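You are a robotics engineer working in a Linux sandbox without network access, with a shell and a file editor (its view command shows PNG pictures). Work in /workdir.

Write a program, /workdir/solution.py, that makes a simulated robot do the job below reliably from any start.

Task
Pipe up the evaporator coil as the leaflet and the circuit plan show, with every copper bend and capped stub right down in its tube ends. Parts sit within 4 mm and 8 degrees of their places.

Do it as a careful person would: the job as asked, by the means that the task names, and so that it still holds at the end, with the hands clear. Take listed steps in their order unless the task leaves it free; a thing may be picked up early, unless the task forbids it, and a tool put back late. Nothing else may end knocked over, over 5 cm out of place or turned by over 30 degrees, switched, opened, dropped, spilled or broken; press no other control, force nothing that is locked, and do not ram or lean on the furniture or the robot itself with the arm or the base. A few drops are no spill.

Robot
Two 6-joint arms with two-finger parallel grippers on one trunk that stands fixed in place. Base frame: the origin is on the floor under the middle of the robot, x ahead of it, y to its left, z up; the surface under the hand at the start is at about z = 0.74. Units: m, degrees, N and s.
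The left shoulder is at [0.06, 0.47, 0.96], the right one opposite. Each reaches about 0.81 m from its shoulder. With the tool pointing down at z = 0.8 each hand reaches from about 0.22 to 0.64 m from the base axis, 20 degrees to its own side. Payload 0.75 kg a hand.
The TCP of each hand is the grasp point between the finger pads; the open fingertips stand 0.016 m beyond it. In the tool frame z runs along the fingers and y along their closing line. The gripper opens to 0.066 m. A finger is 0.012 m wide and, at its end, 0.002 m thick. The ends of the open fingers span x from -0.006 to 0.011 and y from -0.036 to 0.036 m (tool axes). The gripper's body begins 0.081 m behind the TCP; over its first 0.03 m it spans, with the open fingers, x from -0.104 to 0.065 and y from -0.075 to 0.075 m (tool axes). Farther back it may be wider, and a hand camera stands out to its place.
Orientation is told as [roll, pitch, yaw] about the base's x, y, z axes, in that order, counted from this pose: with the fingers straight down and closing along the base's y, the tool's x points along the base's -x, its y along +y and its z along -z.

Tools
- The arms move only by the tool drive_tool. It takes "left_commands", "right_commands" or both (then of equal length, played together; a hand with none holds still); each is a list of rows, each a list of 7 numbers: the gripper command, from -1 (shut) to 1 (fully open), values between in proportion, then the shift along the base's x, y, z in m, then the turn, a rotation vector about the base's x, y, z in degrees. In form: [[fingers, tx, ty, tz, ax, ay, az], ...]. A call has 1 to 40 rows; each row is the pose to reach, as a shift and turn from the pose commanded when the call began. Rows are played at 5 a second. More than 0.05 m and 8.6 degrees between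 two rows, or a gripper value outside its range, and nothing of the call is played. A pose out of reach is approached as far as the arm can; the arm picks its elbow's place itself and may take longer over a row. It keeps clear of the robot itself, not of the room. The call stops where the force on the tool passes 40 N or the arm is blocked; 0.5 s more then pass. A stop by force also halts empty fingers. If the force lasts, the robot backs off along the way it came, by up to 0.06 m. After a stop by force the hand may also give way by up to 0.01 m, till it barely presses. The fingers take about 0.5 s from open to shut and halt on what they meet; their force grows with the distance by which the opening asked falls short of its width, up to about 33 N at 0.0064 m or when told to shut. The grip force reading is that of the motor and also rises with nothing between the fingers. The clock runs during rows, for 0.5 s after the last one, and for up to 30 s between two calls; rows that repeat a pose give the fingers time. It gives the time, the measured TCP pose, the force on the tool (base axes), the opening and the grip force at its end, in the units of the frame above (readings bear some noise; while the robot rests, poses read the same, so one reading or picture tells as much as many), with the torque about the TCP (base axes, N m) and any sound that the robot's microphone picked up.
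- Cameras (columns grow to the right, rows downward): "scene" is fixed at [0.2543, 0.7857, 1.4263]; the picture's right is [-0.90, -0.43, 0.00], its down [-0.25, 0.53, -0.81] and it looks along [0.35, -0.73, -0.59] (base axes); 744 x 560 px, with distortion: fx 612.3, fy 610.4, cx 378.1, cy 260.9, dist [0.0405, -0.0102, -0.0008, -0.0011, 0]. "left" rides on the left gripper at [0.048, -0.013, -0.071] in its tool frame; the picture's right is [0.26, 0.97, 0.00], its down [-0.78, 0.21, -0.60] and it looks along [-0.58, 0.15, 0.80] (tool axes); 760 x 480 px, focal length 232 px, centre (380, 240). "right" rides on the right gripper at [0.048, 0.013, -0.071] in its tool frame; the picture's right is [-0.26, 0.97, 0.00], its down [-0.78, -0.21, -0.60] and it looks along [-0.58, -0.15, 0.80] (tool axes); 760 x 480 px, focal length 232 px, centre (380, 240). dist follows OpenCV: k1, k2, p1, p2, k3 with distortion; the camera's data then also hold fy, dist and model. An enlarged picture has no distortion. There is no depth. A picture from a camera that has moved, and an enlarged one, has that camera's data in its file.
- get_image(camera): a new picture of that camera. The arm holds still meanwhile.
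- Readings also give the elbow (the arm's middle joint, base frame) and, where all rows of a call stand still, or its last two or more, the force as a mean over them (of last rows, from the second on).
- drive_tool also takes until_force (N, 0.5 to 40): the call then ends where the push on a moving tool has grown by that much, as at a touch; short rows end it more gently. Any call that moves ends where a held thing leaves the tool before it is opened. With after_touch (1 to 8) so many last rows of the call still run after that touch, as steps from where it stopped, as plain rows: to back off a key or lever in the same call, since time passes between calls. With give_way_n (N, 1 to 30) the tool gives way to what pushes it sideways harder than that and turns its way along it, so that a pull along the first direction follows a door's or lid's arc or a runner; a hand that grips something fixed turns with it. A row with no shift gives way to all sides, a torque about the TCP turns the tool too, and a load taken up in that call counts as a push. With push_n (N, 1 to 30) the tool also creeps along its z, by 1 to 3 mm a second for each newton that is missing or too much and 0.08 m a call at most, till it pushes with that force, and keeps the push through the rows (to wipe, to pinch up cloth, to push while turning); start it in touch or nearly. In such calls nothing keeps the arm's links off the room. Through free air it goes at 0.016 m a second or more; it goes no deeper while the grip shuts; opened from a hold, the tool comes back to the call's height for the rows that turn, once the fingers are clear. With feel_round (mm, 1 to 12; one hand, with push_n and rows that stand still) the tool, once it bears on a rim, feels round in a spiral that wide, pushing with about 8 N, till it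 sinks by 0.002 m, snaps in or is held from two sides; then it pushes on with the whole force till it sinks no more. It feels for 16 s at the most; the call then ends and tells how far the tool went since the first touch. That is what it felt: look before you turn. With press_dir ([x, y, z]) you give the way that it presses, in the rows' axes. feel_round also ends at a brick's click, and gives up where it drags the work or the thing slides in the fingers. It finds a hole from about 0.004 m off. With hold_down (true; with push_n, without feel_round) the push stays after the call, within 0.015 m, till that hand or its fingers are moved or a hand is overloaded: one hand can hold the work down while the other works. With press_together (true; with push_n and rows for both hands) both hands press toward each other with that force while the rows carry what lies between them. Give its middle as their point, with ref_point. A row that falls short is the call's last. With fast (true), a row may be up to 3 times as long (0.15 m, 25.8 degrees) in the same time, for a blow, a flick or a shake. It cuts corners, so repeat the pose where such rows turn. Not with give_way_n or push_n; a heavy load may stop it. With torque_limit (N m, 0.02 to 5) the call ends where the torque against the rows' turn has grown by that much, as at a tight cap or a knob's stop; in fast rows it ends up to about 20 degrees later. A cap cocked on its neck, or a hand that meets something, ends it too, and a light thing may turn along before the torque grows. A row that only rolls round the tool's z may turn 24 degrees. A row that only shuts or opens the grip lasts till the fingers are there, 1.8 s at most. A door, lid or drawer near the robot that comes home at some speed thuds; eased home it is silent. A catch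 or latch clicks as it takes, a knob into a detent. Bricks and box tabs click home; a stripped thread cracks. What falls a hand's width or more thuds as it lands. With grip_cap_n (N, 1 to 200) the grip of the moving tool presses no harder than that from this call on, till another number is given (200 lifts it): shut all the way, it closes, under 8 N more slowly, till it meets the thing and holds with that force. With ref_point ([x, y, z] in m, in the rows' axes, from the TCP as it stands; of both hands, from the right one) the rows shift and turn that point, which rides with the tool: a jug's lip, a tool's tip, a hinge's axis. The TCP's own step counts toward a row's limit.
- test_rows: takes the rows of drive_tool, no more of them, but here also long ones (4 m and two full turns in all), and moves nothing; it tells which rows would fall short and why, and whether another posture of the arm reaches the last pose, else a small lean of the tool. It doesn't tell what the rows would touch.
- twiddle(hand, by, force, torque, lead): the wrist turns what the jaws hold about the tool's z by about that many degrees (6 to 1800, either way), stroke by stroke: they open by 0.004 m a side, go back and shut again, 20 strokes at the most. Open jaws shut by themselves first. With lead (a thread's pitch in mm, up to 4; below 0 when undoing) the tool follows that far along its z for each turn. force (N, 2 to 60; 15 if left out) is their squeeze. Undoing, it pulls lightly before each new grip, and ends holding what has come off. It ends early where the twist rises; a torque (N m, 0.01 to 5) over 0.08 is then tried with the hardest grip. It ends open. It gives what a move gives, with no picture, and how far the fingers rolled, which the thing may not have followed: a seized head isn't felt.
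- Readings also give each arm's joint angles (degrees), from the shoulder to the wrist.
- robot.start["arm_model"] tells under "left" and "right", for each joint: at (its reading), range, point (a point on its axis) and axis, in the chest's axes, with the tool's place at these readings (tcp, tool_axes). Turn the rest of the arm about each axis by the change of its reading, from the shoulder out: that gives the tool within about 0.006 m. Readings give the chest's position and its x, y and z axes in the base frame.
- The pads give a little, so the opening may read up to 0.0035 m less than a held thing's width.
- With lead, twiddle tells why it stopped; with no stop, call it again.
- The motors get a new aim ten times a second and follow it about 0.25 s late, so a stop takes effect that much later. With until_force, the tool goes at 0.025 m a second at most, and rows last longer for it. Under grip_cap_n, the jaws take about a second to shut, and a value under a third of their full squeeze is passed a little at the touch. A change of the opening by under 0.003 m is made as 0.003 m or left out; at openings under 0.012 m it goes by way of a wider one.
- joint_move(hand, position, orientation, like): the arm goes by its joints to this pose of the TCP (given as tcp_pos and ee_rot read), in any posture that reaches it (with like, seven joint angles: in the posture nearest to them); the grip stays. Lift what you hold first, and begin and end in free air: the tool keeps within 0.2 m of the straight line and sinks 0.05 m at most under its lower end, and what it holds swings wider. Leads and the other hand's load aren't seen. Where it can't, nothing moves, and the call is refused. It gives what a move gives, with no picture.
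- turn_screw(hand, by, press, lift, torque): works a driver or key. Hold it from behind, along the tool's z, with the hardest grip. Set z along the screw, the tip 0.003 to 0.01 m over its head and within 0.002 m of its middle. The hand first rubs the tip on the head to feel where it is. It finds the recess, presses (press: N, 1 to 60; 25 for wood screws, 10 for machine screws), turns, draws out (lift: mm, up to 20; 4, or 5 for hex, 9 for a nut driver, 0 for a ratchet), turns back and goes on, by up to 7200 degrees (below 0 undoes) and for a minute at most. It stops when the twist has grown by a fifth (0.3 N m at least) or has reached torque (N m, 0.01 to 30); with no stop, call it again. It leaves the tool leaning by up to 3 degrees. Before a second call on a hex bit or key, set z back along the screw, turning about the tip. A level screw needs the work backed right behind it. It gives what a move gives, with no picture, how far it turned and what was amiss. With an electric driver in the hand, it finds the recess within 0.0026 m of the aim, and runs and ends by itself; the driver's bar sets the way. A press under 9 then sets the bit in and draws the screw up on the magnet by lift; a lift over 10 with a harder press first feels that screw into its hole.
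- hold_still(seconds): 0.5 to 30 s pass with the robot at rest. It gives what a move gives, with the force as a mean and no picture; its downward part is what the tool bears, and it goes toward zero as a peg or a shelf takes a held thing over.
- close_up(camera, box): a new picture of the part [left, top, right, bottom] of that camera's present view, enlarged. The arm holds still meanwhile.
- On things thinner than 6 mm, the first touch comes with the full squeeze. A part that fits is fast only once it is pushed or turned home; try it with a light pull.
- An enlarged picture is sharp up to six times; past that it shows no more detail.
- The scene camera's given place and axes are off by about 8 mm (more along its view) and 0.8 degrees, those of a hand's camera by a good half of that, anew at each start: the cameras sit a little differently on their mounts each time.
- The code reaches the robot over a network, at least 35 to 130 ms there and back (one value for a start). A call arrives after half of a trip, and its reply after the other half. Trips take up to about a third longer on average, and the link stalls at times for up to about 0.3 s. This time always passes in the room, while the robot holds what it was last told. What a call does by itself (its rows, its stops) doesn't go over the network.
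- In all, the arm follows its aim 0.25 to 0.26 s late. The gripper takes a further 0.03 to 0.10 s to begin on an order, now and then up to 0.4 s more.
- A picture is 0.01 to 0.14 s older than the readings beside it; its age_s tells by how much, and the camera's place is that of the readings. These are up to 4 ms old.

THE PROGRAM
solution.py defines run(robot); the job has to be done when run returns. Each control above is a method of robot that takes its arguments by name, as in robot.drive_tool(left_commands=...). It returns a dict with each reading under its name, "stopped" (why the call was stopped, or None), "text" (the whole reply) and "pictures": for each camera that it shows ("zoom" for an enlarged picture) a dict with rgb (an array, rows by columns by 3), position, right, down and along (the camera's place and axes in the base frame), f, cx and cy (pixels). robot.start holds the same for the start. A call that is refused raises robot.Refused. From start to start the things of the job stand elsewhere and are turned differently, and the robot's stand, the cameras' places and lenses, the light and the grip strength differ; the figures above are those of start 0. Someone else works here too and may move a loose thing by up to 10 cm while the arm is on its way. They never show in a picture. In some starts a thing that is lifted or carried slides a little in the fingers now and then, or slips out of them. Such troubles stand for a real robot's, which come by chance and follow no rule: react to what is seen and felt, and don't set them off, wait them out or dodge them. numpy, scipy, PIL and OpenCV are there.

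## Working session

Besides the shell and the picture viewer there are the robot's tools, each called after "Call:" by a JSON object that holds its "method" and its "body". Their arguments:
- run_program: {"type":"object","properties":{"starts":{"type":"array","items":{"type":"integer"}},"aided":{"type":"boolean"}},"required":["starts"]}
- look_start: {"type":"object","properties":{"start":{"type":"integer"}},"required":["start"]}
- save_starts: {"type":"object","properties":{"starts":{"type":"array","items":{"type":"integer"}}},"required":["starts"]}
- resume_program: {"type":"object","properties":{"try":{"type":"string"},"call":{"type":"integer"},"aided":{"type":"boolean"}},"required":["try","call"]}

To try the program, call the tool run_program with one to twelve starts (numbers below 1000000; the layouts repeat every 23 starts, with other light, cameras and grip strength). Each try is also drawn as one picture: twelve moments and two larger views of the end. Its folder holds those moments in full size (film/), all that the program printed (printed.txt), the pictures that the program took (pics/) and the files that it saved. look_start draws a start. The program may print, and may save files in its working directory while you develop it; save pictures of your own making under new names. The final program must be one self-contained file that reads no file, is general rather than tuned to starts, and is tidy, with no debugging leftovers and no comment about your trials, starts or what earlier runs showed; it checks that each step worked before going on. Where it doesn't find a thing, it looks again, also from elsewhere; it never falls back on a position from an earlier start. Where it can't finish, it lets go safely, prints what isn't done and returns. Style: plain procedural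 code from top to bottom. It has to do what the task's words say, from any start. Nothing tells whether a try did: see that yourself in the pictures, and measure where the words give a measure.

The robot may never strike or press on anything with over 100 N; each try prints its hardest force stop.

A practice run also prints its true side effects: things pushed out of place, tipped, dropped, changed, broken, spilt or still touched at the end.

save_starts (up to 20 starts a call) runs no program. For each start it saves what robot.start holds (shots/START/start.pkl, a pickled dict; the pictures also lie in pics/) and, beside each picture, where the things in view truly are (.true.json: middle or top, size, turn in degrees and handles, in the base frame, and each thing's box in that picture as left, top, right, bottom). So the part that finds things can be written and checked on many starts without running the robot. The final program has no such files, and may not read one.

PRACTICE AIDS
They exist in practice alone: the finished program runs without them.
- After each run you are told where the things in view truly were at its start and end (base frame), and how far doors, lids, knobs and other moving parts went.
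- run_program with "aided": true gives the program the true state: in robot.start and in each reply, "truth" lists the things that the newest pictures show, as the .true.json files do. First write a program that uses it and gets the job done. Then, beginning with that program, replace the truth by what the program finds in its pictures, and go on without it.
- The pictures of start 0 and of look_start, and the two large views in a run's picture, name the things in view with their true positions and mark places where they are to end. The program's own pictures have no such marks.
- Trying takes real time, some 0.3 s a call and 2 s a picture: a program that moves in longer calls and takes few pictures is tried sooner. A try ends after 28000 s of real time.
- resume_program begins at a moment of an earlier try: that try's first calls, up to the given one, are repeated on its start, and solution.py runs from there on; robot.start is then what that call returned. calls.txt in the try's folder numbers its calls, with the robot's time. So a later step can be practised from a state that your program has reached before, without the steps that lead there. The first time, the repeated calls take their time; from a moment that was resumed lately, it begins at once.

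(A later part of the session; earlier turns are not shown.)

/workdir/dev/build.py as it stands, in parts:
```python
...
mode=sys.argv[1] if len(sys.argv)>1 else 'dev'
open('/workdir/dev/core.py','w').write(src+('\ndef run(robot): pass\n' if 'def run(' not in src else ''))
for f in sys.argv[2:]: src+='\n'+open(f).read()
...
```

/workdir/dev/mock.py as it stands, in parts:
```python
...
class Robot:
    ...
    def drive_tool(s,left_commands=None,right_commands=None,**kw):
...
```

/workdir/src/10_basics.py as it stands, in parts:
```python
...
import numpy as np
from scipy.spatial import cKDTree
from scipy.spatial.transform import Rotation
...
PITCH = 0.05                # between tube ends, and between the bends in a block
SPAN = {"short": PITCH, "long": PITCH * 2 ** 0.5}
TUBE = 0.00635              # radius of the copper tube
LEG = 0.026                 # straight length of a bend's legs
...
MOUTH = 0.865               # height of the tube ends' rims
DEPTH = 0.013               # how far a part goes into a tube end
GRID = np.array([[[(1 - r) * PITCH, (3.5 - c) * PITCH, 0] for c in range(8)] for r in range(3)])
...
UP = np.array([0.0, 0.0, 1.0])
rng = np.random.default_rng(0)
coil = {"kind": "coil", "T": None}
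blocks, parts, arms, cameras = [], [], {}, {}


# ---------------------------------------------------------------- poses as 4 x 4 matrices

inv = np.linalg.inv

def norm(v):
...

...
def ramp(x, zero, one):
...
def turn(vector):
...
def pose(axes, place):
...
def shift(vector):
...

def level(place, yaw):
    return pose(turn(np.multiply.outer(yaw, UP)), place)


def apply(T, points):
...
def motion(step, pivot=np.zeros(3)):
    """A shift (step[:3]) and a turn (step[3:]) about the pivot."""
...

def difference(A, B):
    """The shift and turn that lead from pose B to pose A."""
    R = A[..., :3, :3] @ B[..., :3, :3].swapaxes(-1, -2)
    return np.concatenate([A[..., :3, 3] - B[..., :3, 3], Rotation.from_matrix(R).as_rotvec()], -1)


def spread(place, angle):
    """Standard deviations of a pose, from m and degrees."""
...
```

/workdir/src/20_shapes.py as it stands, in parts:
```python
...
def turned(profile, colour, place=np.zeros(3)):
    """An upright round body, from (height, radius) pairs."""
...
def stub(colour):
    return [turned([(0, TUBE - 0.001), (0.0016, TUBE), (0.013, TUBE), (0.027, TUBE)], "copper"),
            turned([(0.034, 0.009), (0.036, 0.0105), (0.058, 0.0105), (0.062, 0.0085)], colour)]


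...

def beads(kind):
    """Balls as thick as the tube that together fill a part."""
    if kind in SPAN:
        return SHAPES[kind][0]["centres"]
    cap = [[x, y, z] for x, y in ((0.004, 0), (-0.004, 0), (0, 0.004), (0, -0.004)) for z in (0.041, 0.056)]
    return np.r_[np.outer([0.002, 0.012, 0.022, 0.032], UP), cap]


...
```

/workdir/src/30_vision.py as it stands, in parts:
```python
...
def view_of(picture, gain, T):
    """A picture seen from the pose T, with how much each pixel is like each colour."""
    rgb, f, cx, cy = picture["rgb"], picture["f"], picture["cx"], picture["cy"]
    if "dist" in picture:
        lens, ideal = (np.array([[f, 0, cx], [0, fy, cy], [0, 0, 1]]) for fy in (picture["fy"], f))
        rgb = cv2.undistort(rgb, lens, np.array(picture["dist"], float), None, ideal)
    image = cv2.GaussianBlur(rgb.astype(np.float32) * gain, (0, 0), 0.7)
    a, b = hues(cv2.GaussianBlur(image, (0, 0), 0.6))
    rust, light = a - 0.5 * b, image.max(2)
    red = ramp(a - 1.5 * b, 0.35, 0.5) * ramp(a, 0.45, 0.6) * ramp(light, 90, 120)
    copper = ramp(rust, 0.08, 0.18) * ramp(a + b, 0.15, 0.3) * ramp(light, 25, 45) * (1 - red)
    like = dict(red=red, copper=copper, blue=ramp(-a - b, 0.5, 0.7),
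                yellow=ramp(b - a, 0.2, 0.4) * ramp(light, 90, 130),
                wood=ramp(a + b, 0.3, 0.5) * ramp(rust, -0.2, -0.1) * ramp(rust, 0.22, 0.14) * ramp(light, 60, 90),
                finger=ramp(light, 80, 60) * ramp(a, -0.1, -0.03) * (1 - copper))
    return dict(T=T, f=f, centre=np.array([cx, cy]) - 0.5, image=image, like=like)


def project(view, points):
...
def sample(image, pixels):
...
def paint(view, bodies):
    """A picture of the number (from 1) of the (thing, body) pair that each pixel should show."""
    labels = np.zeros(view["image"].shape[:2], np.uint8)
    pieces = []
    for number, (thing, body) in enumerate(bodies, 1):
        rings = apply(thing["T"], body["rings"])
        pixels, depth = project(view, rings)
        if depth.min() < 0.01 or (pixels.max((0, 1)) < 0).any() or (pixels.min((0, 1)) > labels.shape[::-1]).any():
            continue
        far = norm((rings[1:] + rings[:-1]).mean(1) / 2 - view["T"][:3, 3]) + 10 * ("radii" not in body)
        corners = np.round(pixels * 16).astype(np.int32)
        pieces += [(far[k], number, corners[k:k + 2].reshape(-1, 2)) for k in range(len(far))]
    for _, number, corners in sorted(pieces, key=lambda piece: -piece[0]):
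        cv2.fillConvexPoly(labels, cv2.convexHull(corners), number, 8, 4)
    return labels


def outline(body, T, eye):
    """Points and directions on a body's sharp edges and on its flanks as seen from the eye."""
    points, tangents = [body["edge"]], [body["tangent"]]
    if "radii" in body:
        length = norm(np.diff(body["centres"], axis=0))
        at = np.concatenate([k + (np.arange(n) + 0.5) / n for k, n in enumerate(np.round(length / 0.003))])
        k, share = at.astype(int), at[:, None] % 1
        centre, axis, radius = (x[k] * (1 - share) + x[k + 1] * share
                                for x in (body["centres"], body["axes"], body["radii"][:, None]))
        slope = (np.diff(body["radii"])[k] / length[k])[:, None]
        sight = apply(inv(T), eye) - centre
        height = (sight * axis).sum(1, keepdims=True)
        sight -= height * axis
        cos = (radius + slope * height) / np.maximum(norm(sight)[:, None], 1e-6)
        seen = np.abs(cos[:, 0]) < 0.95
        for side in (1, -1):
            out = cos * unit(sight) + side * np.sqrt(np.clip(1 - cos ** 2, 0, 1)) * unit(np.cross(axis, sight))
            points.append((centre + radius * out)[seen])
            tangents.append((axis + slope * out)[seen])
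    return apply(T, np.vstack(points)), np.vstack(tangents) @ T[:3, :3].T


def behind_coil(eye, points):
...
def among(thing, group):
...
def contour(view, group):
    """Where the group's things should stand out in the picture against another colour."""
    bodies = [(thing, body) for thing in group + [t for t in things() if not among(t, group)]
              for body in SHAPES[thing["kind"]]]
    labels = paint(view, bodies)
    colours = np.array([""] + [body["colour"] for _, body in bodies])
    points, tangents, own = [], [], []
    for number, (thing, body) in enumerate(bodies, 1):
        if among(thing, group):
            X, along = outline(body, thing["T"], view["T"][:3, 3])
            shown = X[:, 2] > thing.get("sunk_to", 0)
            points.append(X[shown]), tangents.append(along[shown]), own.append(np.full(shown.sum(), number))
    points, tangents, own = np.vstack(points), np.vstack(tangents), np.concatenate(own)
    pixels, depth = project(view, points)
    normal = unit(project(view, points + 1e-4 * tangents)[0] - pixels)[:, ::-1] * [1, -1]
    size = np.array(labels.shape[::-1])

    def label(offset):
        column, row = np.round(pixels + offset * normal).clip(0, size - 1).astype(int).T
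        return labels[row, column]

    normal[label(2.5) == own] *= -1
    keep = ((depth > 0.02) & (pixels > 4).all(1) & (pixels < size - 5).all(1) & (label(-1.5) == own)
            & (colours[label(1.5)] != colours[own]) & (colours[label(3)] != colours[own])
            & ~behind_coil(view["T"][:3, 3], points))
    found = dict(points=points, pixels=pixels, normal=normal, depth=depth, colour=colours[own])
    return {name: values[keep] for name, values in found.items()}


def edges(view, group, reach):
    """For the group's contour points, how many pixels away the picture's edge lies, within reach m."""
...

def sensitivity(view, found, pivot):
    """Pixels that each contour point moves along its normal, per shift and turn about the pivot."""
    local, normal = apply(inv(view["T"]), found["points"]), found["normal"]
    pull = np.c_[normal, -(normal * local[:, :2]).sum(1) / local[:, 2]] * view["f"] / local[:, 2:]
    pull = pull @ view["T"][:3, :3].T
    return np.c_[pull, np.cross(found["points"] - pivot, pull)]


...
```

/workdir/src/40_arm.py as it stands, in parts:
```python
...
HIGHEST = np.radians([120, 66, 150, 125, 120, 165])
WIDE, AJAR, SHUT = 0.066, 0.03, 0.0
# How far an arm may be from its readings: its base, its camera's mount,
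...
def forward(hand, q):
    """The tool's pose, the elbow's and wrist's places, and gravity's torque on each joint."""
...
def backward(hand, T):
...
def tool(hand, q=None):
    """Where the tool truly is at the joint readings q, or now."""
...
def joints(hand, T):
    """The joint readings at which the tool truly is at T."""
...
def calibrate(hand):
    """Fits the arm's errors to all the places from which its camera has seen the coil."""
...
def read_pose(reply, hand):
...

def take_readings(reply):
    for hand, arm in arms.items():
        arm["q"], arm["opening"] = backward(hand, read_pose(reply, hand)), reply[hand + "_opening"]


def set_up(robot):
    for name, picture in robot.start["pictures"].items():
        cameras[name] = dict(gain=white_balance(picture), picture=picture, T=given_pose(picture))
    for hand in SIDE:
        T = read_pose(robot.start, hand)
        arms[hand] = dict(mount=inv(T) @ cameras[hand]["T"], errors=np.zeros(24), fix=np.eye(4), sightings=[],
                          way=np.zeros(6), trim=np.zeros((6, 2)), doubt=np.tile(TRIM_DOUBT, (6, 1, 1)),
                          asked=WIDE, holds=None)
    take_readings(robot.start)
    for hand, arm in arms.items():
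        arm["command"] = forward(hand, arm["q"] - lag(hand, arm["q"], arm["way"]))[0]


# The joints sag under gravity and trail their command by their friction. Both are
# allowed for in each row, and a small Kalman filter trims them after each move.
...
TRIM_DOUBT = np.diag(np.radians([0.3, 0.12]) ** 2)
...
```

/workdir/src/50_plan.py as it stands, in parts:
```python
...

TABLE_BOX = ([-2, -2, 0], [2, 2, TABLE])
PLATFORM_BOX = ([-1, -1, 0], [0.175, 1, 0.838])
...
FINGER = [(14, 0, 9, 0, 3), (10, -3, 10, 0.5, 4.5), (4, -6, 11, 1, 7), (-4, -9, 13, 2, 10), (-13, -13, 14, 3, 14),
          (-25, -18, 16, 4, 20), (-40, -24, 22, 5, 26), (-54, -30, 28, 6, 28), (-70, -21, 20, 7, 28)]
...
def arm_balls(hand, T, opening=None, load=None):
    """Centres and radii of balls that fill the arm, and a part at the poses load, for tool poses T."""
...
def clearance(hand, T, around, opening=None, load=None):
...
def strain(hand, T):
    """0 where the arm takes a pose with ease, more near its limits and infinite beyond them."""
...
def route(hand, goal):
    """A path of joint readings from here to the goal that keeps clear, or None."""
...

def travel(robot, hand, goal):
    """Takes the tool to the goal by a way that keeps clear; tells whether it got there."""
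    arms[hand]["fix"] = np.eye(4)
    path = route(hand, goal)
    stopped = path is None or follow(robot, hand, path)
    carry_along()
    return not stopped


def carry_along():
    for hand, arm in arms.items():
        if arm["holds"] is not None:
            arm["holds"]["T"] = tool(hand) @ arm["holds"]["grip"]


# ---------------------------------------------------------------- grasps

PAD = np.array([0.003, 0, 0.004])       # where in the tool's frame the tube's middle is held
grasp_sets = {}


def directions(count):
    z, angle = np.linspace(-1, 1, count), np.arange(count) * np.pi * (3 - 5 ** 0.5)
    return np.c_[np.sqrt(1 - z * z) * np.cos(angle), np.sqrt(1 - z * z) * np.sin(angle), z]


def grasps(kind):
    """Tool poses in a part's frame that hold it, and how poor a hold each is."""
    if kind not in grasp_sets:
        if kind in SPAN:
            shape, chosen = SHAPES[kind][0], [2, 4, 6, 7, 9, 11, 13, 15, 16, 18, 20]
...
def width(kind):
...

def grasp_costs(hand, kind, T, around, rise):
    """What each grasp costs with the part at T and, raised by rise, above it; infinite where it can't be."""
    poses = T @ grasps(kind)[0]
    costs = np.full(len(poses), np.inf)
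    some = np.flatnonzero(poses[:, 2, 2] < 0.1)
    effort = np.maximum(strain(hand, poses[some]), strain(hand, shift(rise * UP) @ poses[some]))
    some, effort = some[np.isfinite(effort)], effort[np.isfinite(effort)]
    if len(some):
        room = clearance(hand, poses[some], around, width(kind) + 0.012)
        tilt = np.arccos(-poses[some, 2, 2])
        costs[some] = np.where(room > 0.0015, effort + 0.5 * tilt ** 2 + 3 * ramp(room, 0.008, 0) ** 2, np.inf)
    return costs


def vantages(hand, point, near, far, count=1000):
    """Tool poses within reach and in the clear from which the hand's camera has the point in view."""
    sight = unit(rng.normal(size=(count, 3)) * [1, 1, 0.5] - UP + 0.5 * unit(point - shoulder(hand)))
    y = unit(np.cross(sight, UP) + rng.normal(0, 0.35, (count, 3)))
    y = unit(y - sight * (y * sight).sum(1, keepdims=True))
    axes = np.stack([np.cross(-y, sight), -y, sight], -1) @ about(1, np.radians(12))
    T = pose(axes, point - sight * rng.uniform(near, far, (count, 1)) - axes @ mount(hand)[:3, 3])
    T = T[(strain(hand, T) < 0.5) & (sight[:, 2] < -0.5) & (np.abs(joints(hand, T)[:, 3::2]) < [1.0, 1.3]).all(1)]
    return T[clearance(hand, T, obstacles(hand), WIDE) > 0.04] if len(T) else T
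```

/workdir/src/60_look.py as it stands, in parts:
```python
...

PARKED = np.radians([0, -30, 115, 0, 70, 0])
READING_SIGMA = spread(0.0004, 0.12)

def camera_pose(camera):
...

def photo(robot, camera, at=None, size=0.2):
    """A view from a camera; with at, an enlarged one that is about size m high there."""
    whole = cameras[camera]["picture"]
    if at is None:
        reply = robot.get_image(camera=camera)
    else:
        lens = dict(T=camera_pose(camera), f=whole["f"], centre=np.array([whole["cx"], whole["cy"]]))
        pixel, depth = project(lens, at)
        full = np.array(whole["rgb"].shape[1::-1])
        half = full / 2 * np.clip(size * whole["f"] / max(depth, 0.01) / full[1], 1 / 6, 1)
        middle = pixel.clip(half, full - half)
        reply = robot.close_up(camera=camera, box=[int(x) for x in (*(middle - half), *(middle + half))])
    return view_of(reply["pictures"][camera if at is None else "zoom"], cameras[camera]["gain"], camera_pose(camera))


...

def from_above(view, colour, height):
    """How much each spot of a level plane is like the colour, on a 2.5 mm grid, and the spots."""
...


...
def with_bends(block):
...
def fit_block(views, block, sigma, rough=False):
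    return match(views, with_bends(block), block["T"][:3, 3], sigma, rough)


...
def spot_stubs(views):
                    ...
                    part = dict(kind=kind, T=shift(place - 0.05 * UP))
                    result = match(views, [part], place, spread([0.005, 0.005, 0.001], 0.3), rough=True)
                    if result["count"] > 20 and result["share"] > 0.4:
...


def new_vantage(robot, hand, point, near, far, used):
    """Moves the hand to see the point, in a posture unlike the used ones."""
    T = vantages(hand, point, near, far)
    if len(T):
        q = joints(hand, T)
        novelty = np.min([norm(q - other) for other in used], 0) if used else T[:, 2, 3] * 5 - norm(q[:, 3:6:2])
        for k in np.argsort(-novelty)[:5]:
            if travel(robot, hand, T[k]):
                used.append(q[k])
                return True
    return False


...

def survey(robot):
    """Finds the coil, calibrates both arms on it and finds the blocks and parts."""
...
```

```bash
cd /workdir && git init -q 2>/dev/null; printf 'runs\nshots\npics\nstart0\n__pycache__\n' > .gitignore; git add -A >/dev/null 2>&1; git -c user.name=me -c user.email=me@x commit -qm "before main path" ; cat > dev/ed.py <<'EOF'
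def sub(f,a,b):
    f='/workdir/'+f;s=open(f).read();assert s.count(a)==1,(f,a,s.count(a));open(f,'w').write(s.replace(a,b))
def between(f,a,b,new):
    """replaces from the start of a up to (not including) b; b=None: to the end"""
    f='/workdir/'+f;s=open(f).read();assert s.count(a)==1,(f,a,s.count(a));i=s.index(a);j=len(s) if b is None else s.index(b,i+1);open(f,'w').write(s[:i]+new+s[j:])
EOF
cat > /tmp/e.py <<'EOF'
import sys;sys.path.insert(0,'/workdir/dev')
from ed import *
sub('src/10_basics.py','DEPTH = 0.013','DEPTH = 0.012')
sub('src/10_basics.py','''blocks, parts, arms, cameras = [], [], {}, {}
''','''blocks, parts, arms, cameras = [], [], {}, {}


class Setback(Exception):
    """A step went wrong; the job goes on from what is then seen."""
''')
sub('src/10_basics.py','''def difference(A, B):''','''def motion_in(frame, step):
    """A shift and a turn along and about the axes of a frame."""
    return frame @ motion(step) @ inv(frame)


def difference(A, B):''')
# ---- arm
f='src/40_arm.py'
sub(f,'WIDE, AJAR, SHUT = 0.066, 0.03, 0.0','WIDE, SHUT = 0.066, 0.0')
sub(f,'''                          way=np.zeros(6), trim=np.zeros((6, 2)), doubt=np.tile(TRIM_DOUBT, (6, 1, 1)),
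                          asked=WIDE, holds=None)''','''                          way=np.zeros(6), doubt=0.5, asked=WIDE, holds=None)''')
between(f,'def take_readings','def set_up','''def carry_along():
    for hand, arm in arms.items():
        if arm["holds"] is not None:
            arm["holds"]["T"] = tool(hand) @ arm["holds"]["grip"]


def take_readings(reply):
    for hand, arm in arms.items():
        arm["q"], arm["opening"] = backward(hand, read_pose(reply, hand)), reply[hand + "_opening"]
    carry_along()


def lose(part):
    """Notes that a part's place is no longer known."""
    part.update(T=None, last_seen=part["T"][:3, 3], block=None, ends=None, sunk_to=0)
    for arm in arms.values():
        if arm["holds"] is part:
            arm["holds"] = None


''')
between(f,'# The joints sag under gravity',None,'''# The joints sag under their load and trail their command by their friction.
SAG = np.radians([0, 0.198, 0.155, 0.53, 0.3, 0])
FRICTION = np.radians([0.286, 0.129, 0.424, 0.118, 0.108, 0.23])
FRICTION_PER_LOAD = np.radians([0, 0.091, 0, 0, 0, 0])
SCATTER = np.radians([0.06, 0.08, 0.1, 0.2, 0.17, 0.2])


def lag(hand, q, way):
    """Reading less command, for joints that last turned the given way (1 or -1)."""
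    load = forward(hand, q)[3]
    return SAG * load - way * (FRICTION + FRICTION_PER_LOAD * np.abs(load))


def play(robot, hand, commands):
    """Sends the commanded poses as rows."""
    arm = arms[hand]
    for first in range(0, len(commands), 22):
        steps = difference(commands[first:first + 22], arm["command"])
        rows = np.c_[np.full(len(steps), arm["asked"] / 0.033 - 1), steps[:, :3], np.degrees(steps[:, 3:])]
        reply = robot.drive_tool(**{hand + "_commands": rows.tolist()})
        take_readings(reply)
        arm["command"] = commands[first:first + 22][-1]
        if reply["stopped"]:
            arm["command"], arm["doubt"] = forward(hand, arm["q"] - lag(hand, arm["q"], 0))[0], 1
        if arm["holds"] is not None and arm["opening"] < 0.005:
            lose(arm["holds"])
            raise Setback("a part slipped out of the fingers")
        if reply["stopped"]:
            raise Setback(f"the {hand} arm was stopped: {reply['stopped']}")


def follow(robot, hand, path, touching=False):
    """Takes the joints along a path of readings, one row for each."""
    arm = arms[hand]
    start, ways = arm["q"], []
    for k in range(len(path)):
        ahead = path[min(k + 2, len(path) - 1)] - (path[k - 1] if k else start)
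        arm["way"] = np.where(np.abs(ahead) > SCATTER, np.sign(ahead), arm["way"])
        ways.append(arm["way"])
    path, ways = np.vstack([start, path]), np.vstack([0.8 * ways[0], ways])
    commands = np.concatenate([[arm["command"]], forward(hand, path - lag(hand, path, ways))[0]])
    rows = []
    for a, b in zip(commands, commands[1:]):
        step = difference(b, a)
        rows.extend(line(a, b, int(max(norm(step[:3]) / 0.045, norm(step[3:]) / np.radians(6.5))) + 1))
    play(robot, hand, np.array(rows))
    if not touching:
        # The robot doesn't tell its commanded pose, so the reckoned one is trimmed by the readings.
        surprise = difference(forward(hand, arm["q"])[0], forward(hand, path[-1])[0])
        arm["command"] = motion(arm["doubt"] * surprise, arm["command"][:3, 3]) @ arm["command"]
        arm["doubt"] = max(0.25, arm["doubt"] / 2)


def line(start, goal, count):
    shares = np.linspace(0, 1, count + 1)[1:, None]
    step = difference(goal, start)
    return pose(turn(shares * step[3:]) @ start[:3, :3], start[:3, 3] + shares * step[:3])


def move(robot, hand, goal, stride=0.008, touching=False):
    """Moves the tool along a straight line, by about stride for each row."""
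    step = difference(goal, tool(hand))
    count = int((norm(step[:3]) + 0.1 * norm(step[3:])) / stride) + 1
    follow(robot, hand, joints(hand, line(tool(hand), goal, count)), touching)


def settle(robot, hand, goal, within):
    """Moves till the tool is within those distances of the goal, along the goal's axes."""
    for _ in range(4):
        if (np.abs(apply(inv(goal), tool(hand)[:3, 3])) < within).all():
            return
        move(robot, hand, goal, 0.005)


def press(robot, hand, goal, force):
    """Aims the joints so far beyond the goal that the tool bears straight down with about that force."""
    arm, q = arms[hand], joints(hand, goal)
    lever = (forward(hand, q + 1e-4 * np.eye(6))[0][:, 2, 3] - forward(hand, q)[0][2, 3]) / 1e-4
    arm["way"] = np.clip((joints(hand, raised(goal, -0.003)) - arm["q"]) / SCATTER, -1, 1) * (force > 0)
    end = q - lag(hand, q, arm["way"]) - SAG * lever * force
    play(robot, hand, forward(hand, np.linspace(backward(hand, arm["command"]), end, 6)[1:])[0])


def set_fingers(robot, hand, opening):
    arms[hand]["asked"] = opening
    play(robot, hand, np.array([arms[hand]["command"]] * 2))


''')
sub('src/10_basics.py','''def level(place, yaw):''','''def raised(T, by):
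    return shift(by * UP) @ T


def backed(T, by):
    return T @ shift(-by * UP)


def level(place, yaw):''')
# ---- shapes
f='src/20_shapes.py'
sub(f,'''(0.027, TUBE)], "copper"),
''','''(0.027, TUBE)], "copper"),
            turned([(0.028, 0.0088), (0.033, 0.0088)], "brass"),
''')
sub(f,'''def beads(kind):''','''def top(kind):
    return (LEG + SPAN[kind] / 2 + TUBE if kind in SPAN else 0.062) * UP


def middle(part):
    return apply(part["T"], top(part["kind"]) / 2)


def beads(kind):''')
# ---- vision
f='src/30_vision.py'
sub(f,'''    red = ramp(a - 1.5 * b, 0.35, 0.5) * ramp(a, 0.45, 0.6) * ramp(light, 90, 120)
    copper = ramp(rust, 0.08, 0.18) * ramp(a + b, 0.15, 0.3) * ramp(light, 25, 45) * (1 - red)
''','''    red = ramp(a - 1.5 * b, 0.35, 0.5) * ramp(a, 0.45, 0.6) * np.maximum(ramp(light, 90, 120), ramp(b, 0.25, 0.1))
    copper = ramp(rust, 0.08, 0.18) * ramp(a + b, 0.15, 0.3) * ramp(light, 25, 45) * (1 - red)
    square = np.ones((9, 9), np.uint8)
    glint = cv2.morphologyEx(ramp(light, 205, 235), cv2.MORPH_TOPHAT, square)
    copper = np.maximum(copper, glint * cv2.dilate(copper, square))
''')
sub(f,'image=image, like=like)','image=image, like=like, doubt=0.001)')
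sub(f,'np.round(length / 0.003))])','np.round(length / 0.002))])')
sub(f,'''        if among(thing, group):
            X, along''','''        if among(thing, group) and body["colour"] != "brass":
            X, along''')
sub(f,'''            & ~behind_coil(view["T"][:3, 3], points))''','''            & (depth < sample(view["arms"], pixels)) & ~behind_coil(view["T"][:3, 3], points))''')
sub(f,'''    labels = np.zeros(view["image"].shape[:2], np.uint8)''','''    labels = np.zeros(view["arms"].shape, np.uint8)''')
between(f,'def sensitivity',None,'''def sensitivity(view, found, frame):
    """Pixels that each contour point moves along its normal, per shift and turn in the frame."""
    local, normal = apply(inv(view["T"]), found["points"]), found["normal"]
    pull = np.c_[normal, -(normal * local[:, :2]).sum(1) / local[:, 2]] * view["f"] / local[:, 2:]
    pull = pull @ view["T"][:3, :3].T @ frame[:3, :3]
    return np.c_[pull, np.cross(apply(inv(frame), found["points"]), pull)]


def search(views, group, frame, sigma):
    """The shift and turn, roughly, that lays the group best on its colours."""
    contours = []
    for view in views:
        found = contour(view, group)
        some = rng.permutation(len(found["points"]))[:250]
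        contours.append({name: values[some] for name, values in found.items()})
    mean, cover = np.zeros(6), np.diag(sigma ** 2)
    for margin in np.linspace(0.005, 0.0025, 5):
        steps = np.r_[[mean], rng.multivariate_normal(mean, cover, 1000)]
        score = -0.5 * ((steps / sigma) ** 2).sum(1)
        for view, found in zip(views, contours):
            pixels = project(view, apply(motion_in(frame, steps), found["points"]))[0]
            out = found["normal"] * (margin * view["f"] / found["depth"])[:, None]
            for colour in set(found["colour"]):
                inner, outer = (sample(view["like"][colour], (pixels + side * out)[:, found["colour"] == colour])
                                for side in (-1, 1))
                score += (inner * (1 - outer)).sum(1)
        best = steps[np.argsort(-score)[:40]]
        mean, cover = best[:5].mean(0), 1.3 * np.cov(best.T) + 0.003 * np.diag(sigma ** 2)
    return best[0]


def match(views, group, frame, sigma, rough=False, move_camera=False):
    """Moves the group (or else the camera) till its contour lies on the pictures' edges.

    sigma tells how far it may be off in the frame. Several views may also shift by their doubt.
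    Returns how many contour points agree in the end, what share of those in sight that is,
    and the covariance of the result.
    """
    def move(step):
        moved = motion_in(frame, step[:6])
        for item in views if move_camera else group:
            item["T"] = (inv(moved) if move_camera else moved) @ item["T"]
        for view, slip in zip(views, step[6:].reshape(-1, 3)):
            view["T"] = shift(-frame[:3, :3] @ slip) @ view["T"]

    doubts = np.repeat([view["doubt"] if len(views) > 1 else 1e-6 for view in views], 3)
    total, prior = np.zeros(6 + len(doubts)), np.diag(1 / np.r_[sigma, doubts] ** 2)
    if rough:
        total[:6] = search(views, group, frame, sigma)
        move(total)
    for reach in (0.003, 0.002, 0.001, 0.001):
        found, in_sight = zip(*(edges(view, group, reach) for view in views))
        each = [sensitivity(view, one, frame) for view, one in zip(views, found)]
        rows = np.c_[np.vstack(each), block_diag(*(one[:, :3] for one in each))]
        offset, reach_px = (np.concatenate([one[name] for one in found]) for name in ("offset", "reach"))
        noise = np.concatenate([np.hypot(0.9, 0.00025 * view["f"] / one["depth"]) for view, one in zip(views, found)])
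        scale, step = np.maximum(0.8, reach_px / 3), np.zeros_like(total)
        for power in (1, 1, 2, 2, 2, 2):
            weighted = rows.T / noise ** 2 / (1 + ((offset - rows @ step) / scale) ** 2) ** power
            cover = inv(weighted @ rows + prior)
            step = cover @ (weighted @ offset - prior @ total)
        move(step)
        total = total + step
    agree = int((np.abs(offset - rows @ step) < 1.5 * scale).sum())
    return dict(count=agree, share=agree / max(sum(in_sight), 1), cover=cover)


def merit(result):
    """Contour points that agree, less half of those that are in sight and don't."""
    return result["count"] * (1.5 - 0.5 / max(result["share"], 0.05))


def best_match(views, group, guesses):
    """Matches from each guess (pose of the group's first thing, frame, sigma) till one fits well.

    The first guess is tried as it is and then with a search; the best result is kept.
    """
    items, tries = group + views, []
    before = [item["T"] for item in items]
    for number, (T, frame, sigma) in enumerate(guesses[:1] + guesses):
        for item, old in zip(items, before):
            item["T"] = T @ inv(before[0]) @ old if among(item, group) else old
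        tries.append((match(views, group, frame, sigma, rough=number > 0), [item["T"] for item in items]))
        if tries[-1][0]["share"] > 0.8 and tries[-1][0]["count"] > 40:
            break
    result, poses = max(tries, key=lambda one: merit(one[0]))
    for item, T in zip(items, poses):
        item["T"] = T
    return result


''')
sub('src/10_basics.py','from scipy.spatial import cKDTree','from scipy.linalg import block_diag\nfrom scipy.spatial import cKDTree')
# ---- plan
f='src/50_plan.py'
between(f,'def travel(','# ---------------------------------------------------------------- grasps','''def travel(robot, hand, goals):
    """Takes the tool to the first of the goals to which a clear way is found; returns that one."""
    arms[hand]["fix"] = np.eye(4)
    for goal in goals:
        path = route(hand, goal)
        if path is not None:
            follow(robot, hand, path)
            return goal
    raise Setback(f"no clear way for the {hand} arm")


def park(robot, hand):
    if norm(arms[hand]["q"] - PARKED) > 0.1:
        arms[hand]["fix"] = np.eye(4)
        travel(robot, hand, [tool(hand, PARKED)])


''')
sub(f,'''TABLE_BOX =''','''PARKED = np.radians([0, -30, 115, 0, 70, 0])
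TABLE_BOX =''')
sub(f,'PAD = np.array([0.003, 0, 0.004]) ','PAD = np.array([0.003, 0, 0.002]) ')
sub(f,'''grasp_sets = {}
''','''GAP = 0.012                             # how much wider than a part the fingers open
RISE = 0.038                            # how far a part is lifted straight up
grasp_sets = {}
''')
between(f,'def grasp_costs','def vantages','''def pose_costs(hand, kind, poses, around):
    """How hard it is to come to tool poses that hold a part, and to lift it; infinite where it can't be."""
    costs = np.full(len(poses), np.inf)
    effort = np.max([strain(hand, T) for T in (poses, raised(poses, RISE), backed(poses, 0.04))], 0)
    some = np.isfinite(effort) & (poses[:, 2, 2] < 0.1)
    if some.any():
        room = clearance(hand, poses[some], around, width(kind) + GAP)
        tilt = np.arccos(np.clip(-poses[some, 2, 2], -1, 1))
        costs[some] = np.where(room > 0.001, effort[some] + 0.5 * tilt ** 2 + 3 * ramp(room, 0.008, 0) ** 2, np.inf)
    return costs


''')
# ---- look
f='src/60_look.py'
sub(f,'PARKED = np.radians([0, -30, 115, 0, 70, 0])\n','')
sub(f,'''def photo(robot''','''def arm_depths(view, shape, hands):
    """A picture of how far from the camera each pixel meets one of these arms."""
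    angle = np.linspace(0, 2 * np.pi, 12, endpoint=False)
    depths, pieces, finger = np.full(shape, 9, np.float32), [], 3 * len(FINGER)
    for hand in hands:
        centres, radii = arm_balls(hand, tool(hand), arms[hand]["opening"])
        pixels, depth = project(view, centres)
        rims = pixels[:, None] + np.c_[np.cos(angle), np.sin(angle)] * (radii * view["f"] / depth)[:, None, None]
        joined = [slice(first + k, first + k + 6) for first in (0, finger) for k in range(0, finger - 3, 3)]
        for some in joined + [slice(k, k + 1) for k in range(2 * finger, len(radii))]:
            if (depth[some] > 2 * radii[some] + 0.005).all():
                pieces.append((depth[some].mean(), rims[some].reshape(-1, 2).astype(np.int32)))
    for depth, corners in sorted(pieces, key=lambda piece: -piece[0]):
        cv2.fillConvexPoly(depths, cv2.convexHull(corners), depth)
    return depths


def photo(robot''')
between(f,'''    return view_of(reply["pictures"]''','def from_above','''    view = view_of(reply["pictures"][camera if at is None else "zoom"], cameras[camera]["gain"], camera_pose(camera))
    view["arms"] = arm_depths(view, view["image"].shape[:2], arms)
    return view


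def landmarks():
    return [coil] + [part for part in parts if part.get("ends")]


def align(view, frame, sigma, rough=False):
    return match([view], landmarks(), frame, sigma, rough, move_camera=True)


def align_from_afar(view, sigma):
    """Finds a camera's pose from a rough one, trying the grid's neighbouring fits too."""
    frame, fine = shift(coil["T"][:3, 3]), spread(0.005, 1.5)
    best = align(view, frame, sigma, rough=True)
    for _ in range(3):
        start = view["T"]
        for row, column in ((1, 0), (-1, 0), (0, 1), (0, -1)):
            trial = dict(view, T=shift(coil["T"][:3, :3] @ [row * PITCH, column * PITCH, 0]) @ start)
            result = align(trial, frame, fine, rough=True)
            if merit(result) > merit(best) + 10:
                best, view["T"] = result, trial["T"]
        if view["T"] is start:
            break
    return align(view, frame, fine)


def trust(hand, view):
    """Takes the pose of a view from the hand's camera as the truth about the hand."""
    arms[hand]["fix"] = view["T"] @ inv(camera_pose(hand)) @ arms[hand]["fix"]


def look(robot, hand, at=None, size=0.18):
    """A view from a hand's camera, whose pose is set right by the coil where that is in sight."""
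    arm, view = arms[hand], photo(robot, hand, at, size)
    expected, known = view["T"], len(arm["sightings"])
    frame = shift((coil["T"] if known < 4 else tool(hand))[:3, 3])
    if known == 0:
        result = align_from_afar(view, spread(0.025, 2.5))
    elif known < 4:
        result = align(view, frame, spread(0.007, 1.2), rough=True)
    else:
        result = align(view, frame, spread(0.0015, 0.35))
        if result["share"] < 0.6 and result["count"] > 60:
            view["T"] = expected
            result = align(view, frame, spread(0.003, 0.7), rough=True)
    if result["count"] < 50 or result["share"] < 0.5:
        return dict(view, T=expected)
    if result["count"] > 150 and all(norm(arm["q"] - q) > 0.2 for q, _, _ in arm["sightings"]):
        lever = np.eye(6)
        lever[:3, 3:] = np.cross(view["T"][:3, 3] - frame[:3, 3], np.eye(3))
        cover = 3 * lever @ result["cover"] @ lever.T + np.diag(READING_SIGMA ** 2)
        arm["sightings"].append((arm["q"], view["T"], inv(np.linalg.cholesky(cover))))
        calibrate(hand)
    trust(hand, view)
    carry_along()
    return dict(view, doubt=0.0004)


''')
sub(f,'return match(views, with_bends(block), block["T"][:3, 3], sigma, rough)','return match(views, with_bends(block), block["T"], sigma, rough)')
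sub(f,'result = match(views, [part], place, spread','result = match(views, [part], shift(place), spread')
between(f,'def new_vantage','def survey','''def new_vantage(robot, hand, point, near, far, used):
    """Moves the hand to see the point, in a posture unlike the used ones; tells whether it can."""
    T = vantages(hand, point, near, far)
    if len(T):
        q = joints(hand, T)
        novelty = np.min([norm(q - other) for other in used], 0) if used else T[:, 2, 3] * 5 - norm(q[:, 3:6:2])
        travel(robot, hand, T[np.argsort(-novelty)[:8]])
        used.append(arms[hand]["q"])
    return len(T) > 0


''')
EOF
python3 /tmp/e.py && python3 dev/build.py dev && python3 -c "
import sys;sys.path.insert(0,'dev');import core"
```

```text
bash: git: command not found
```

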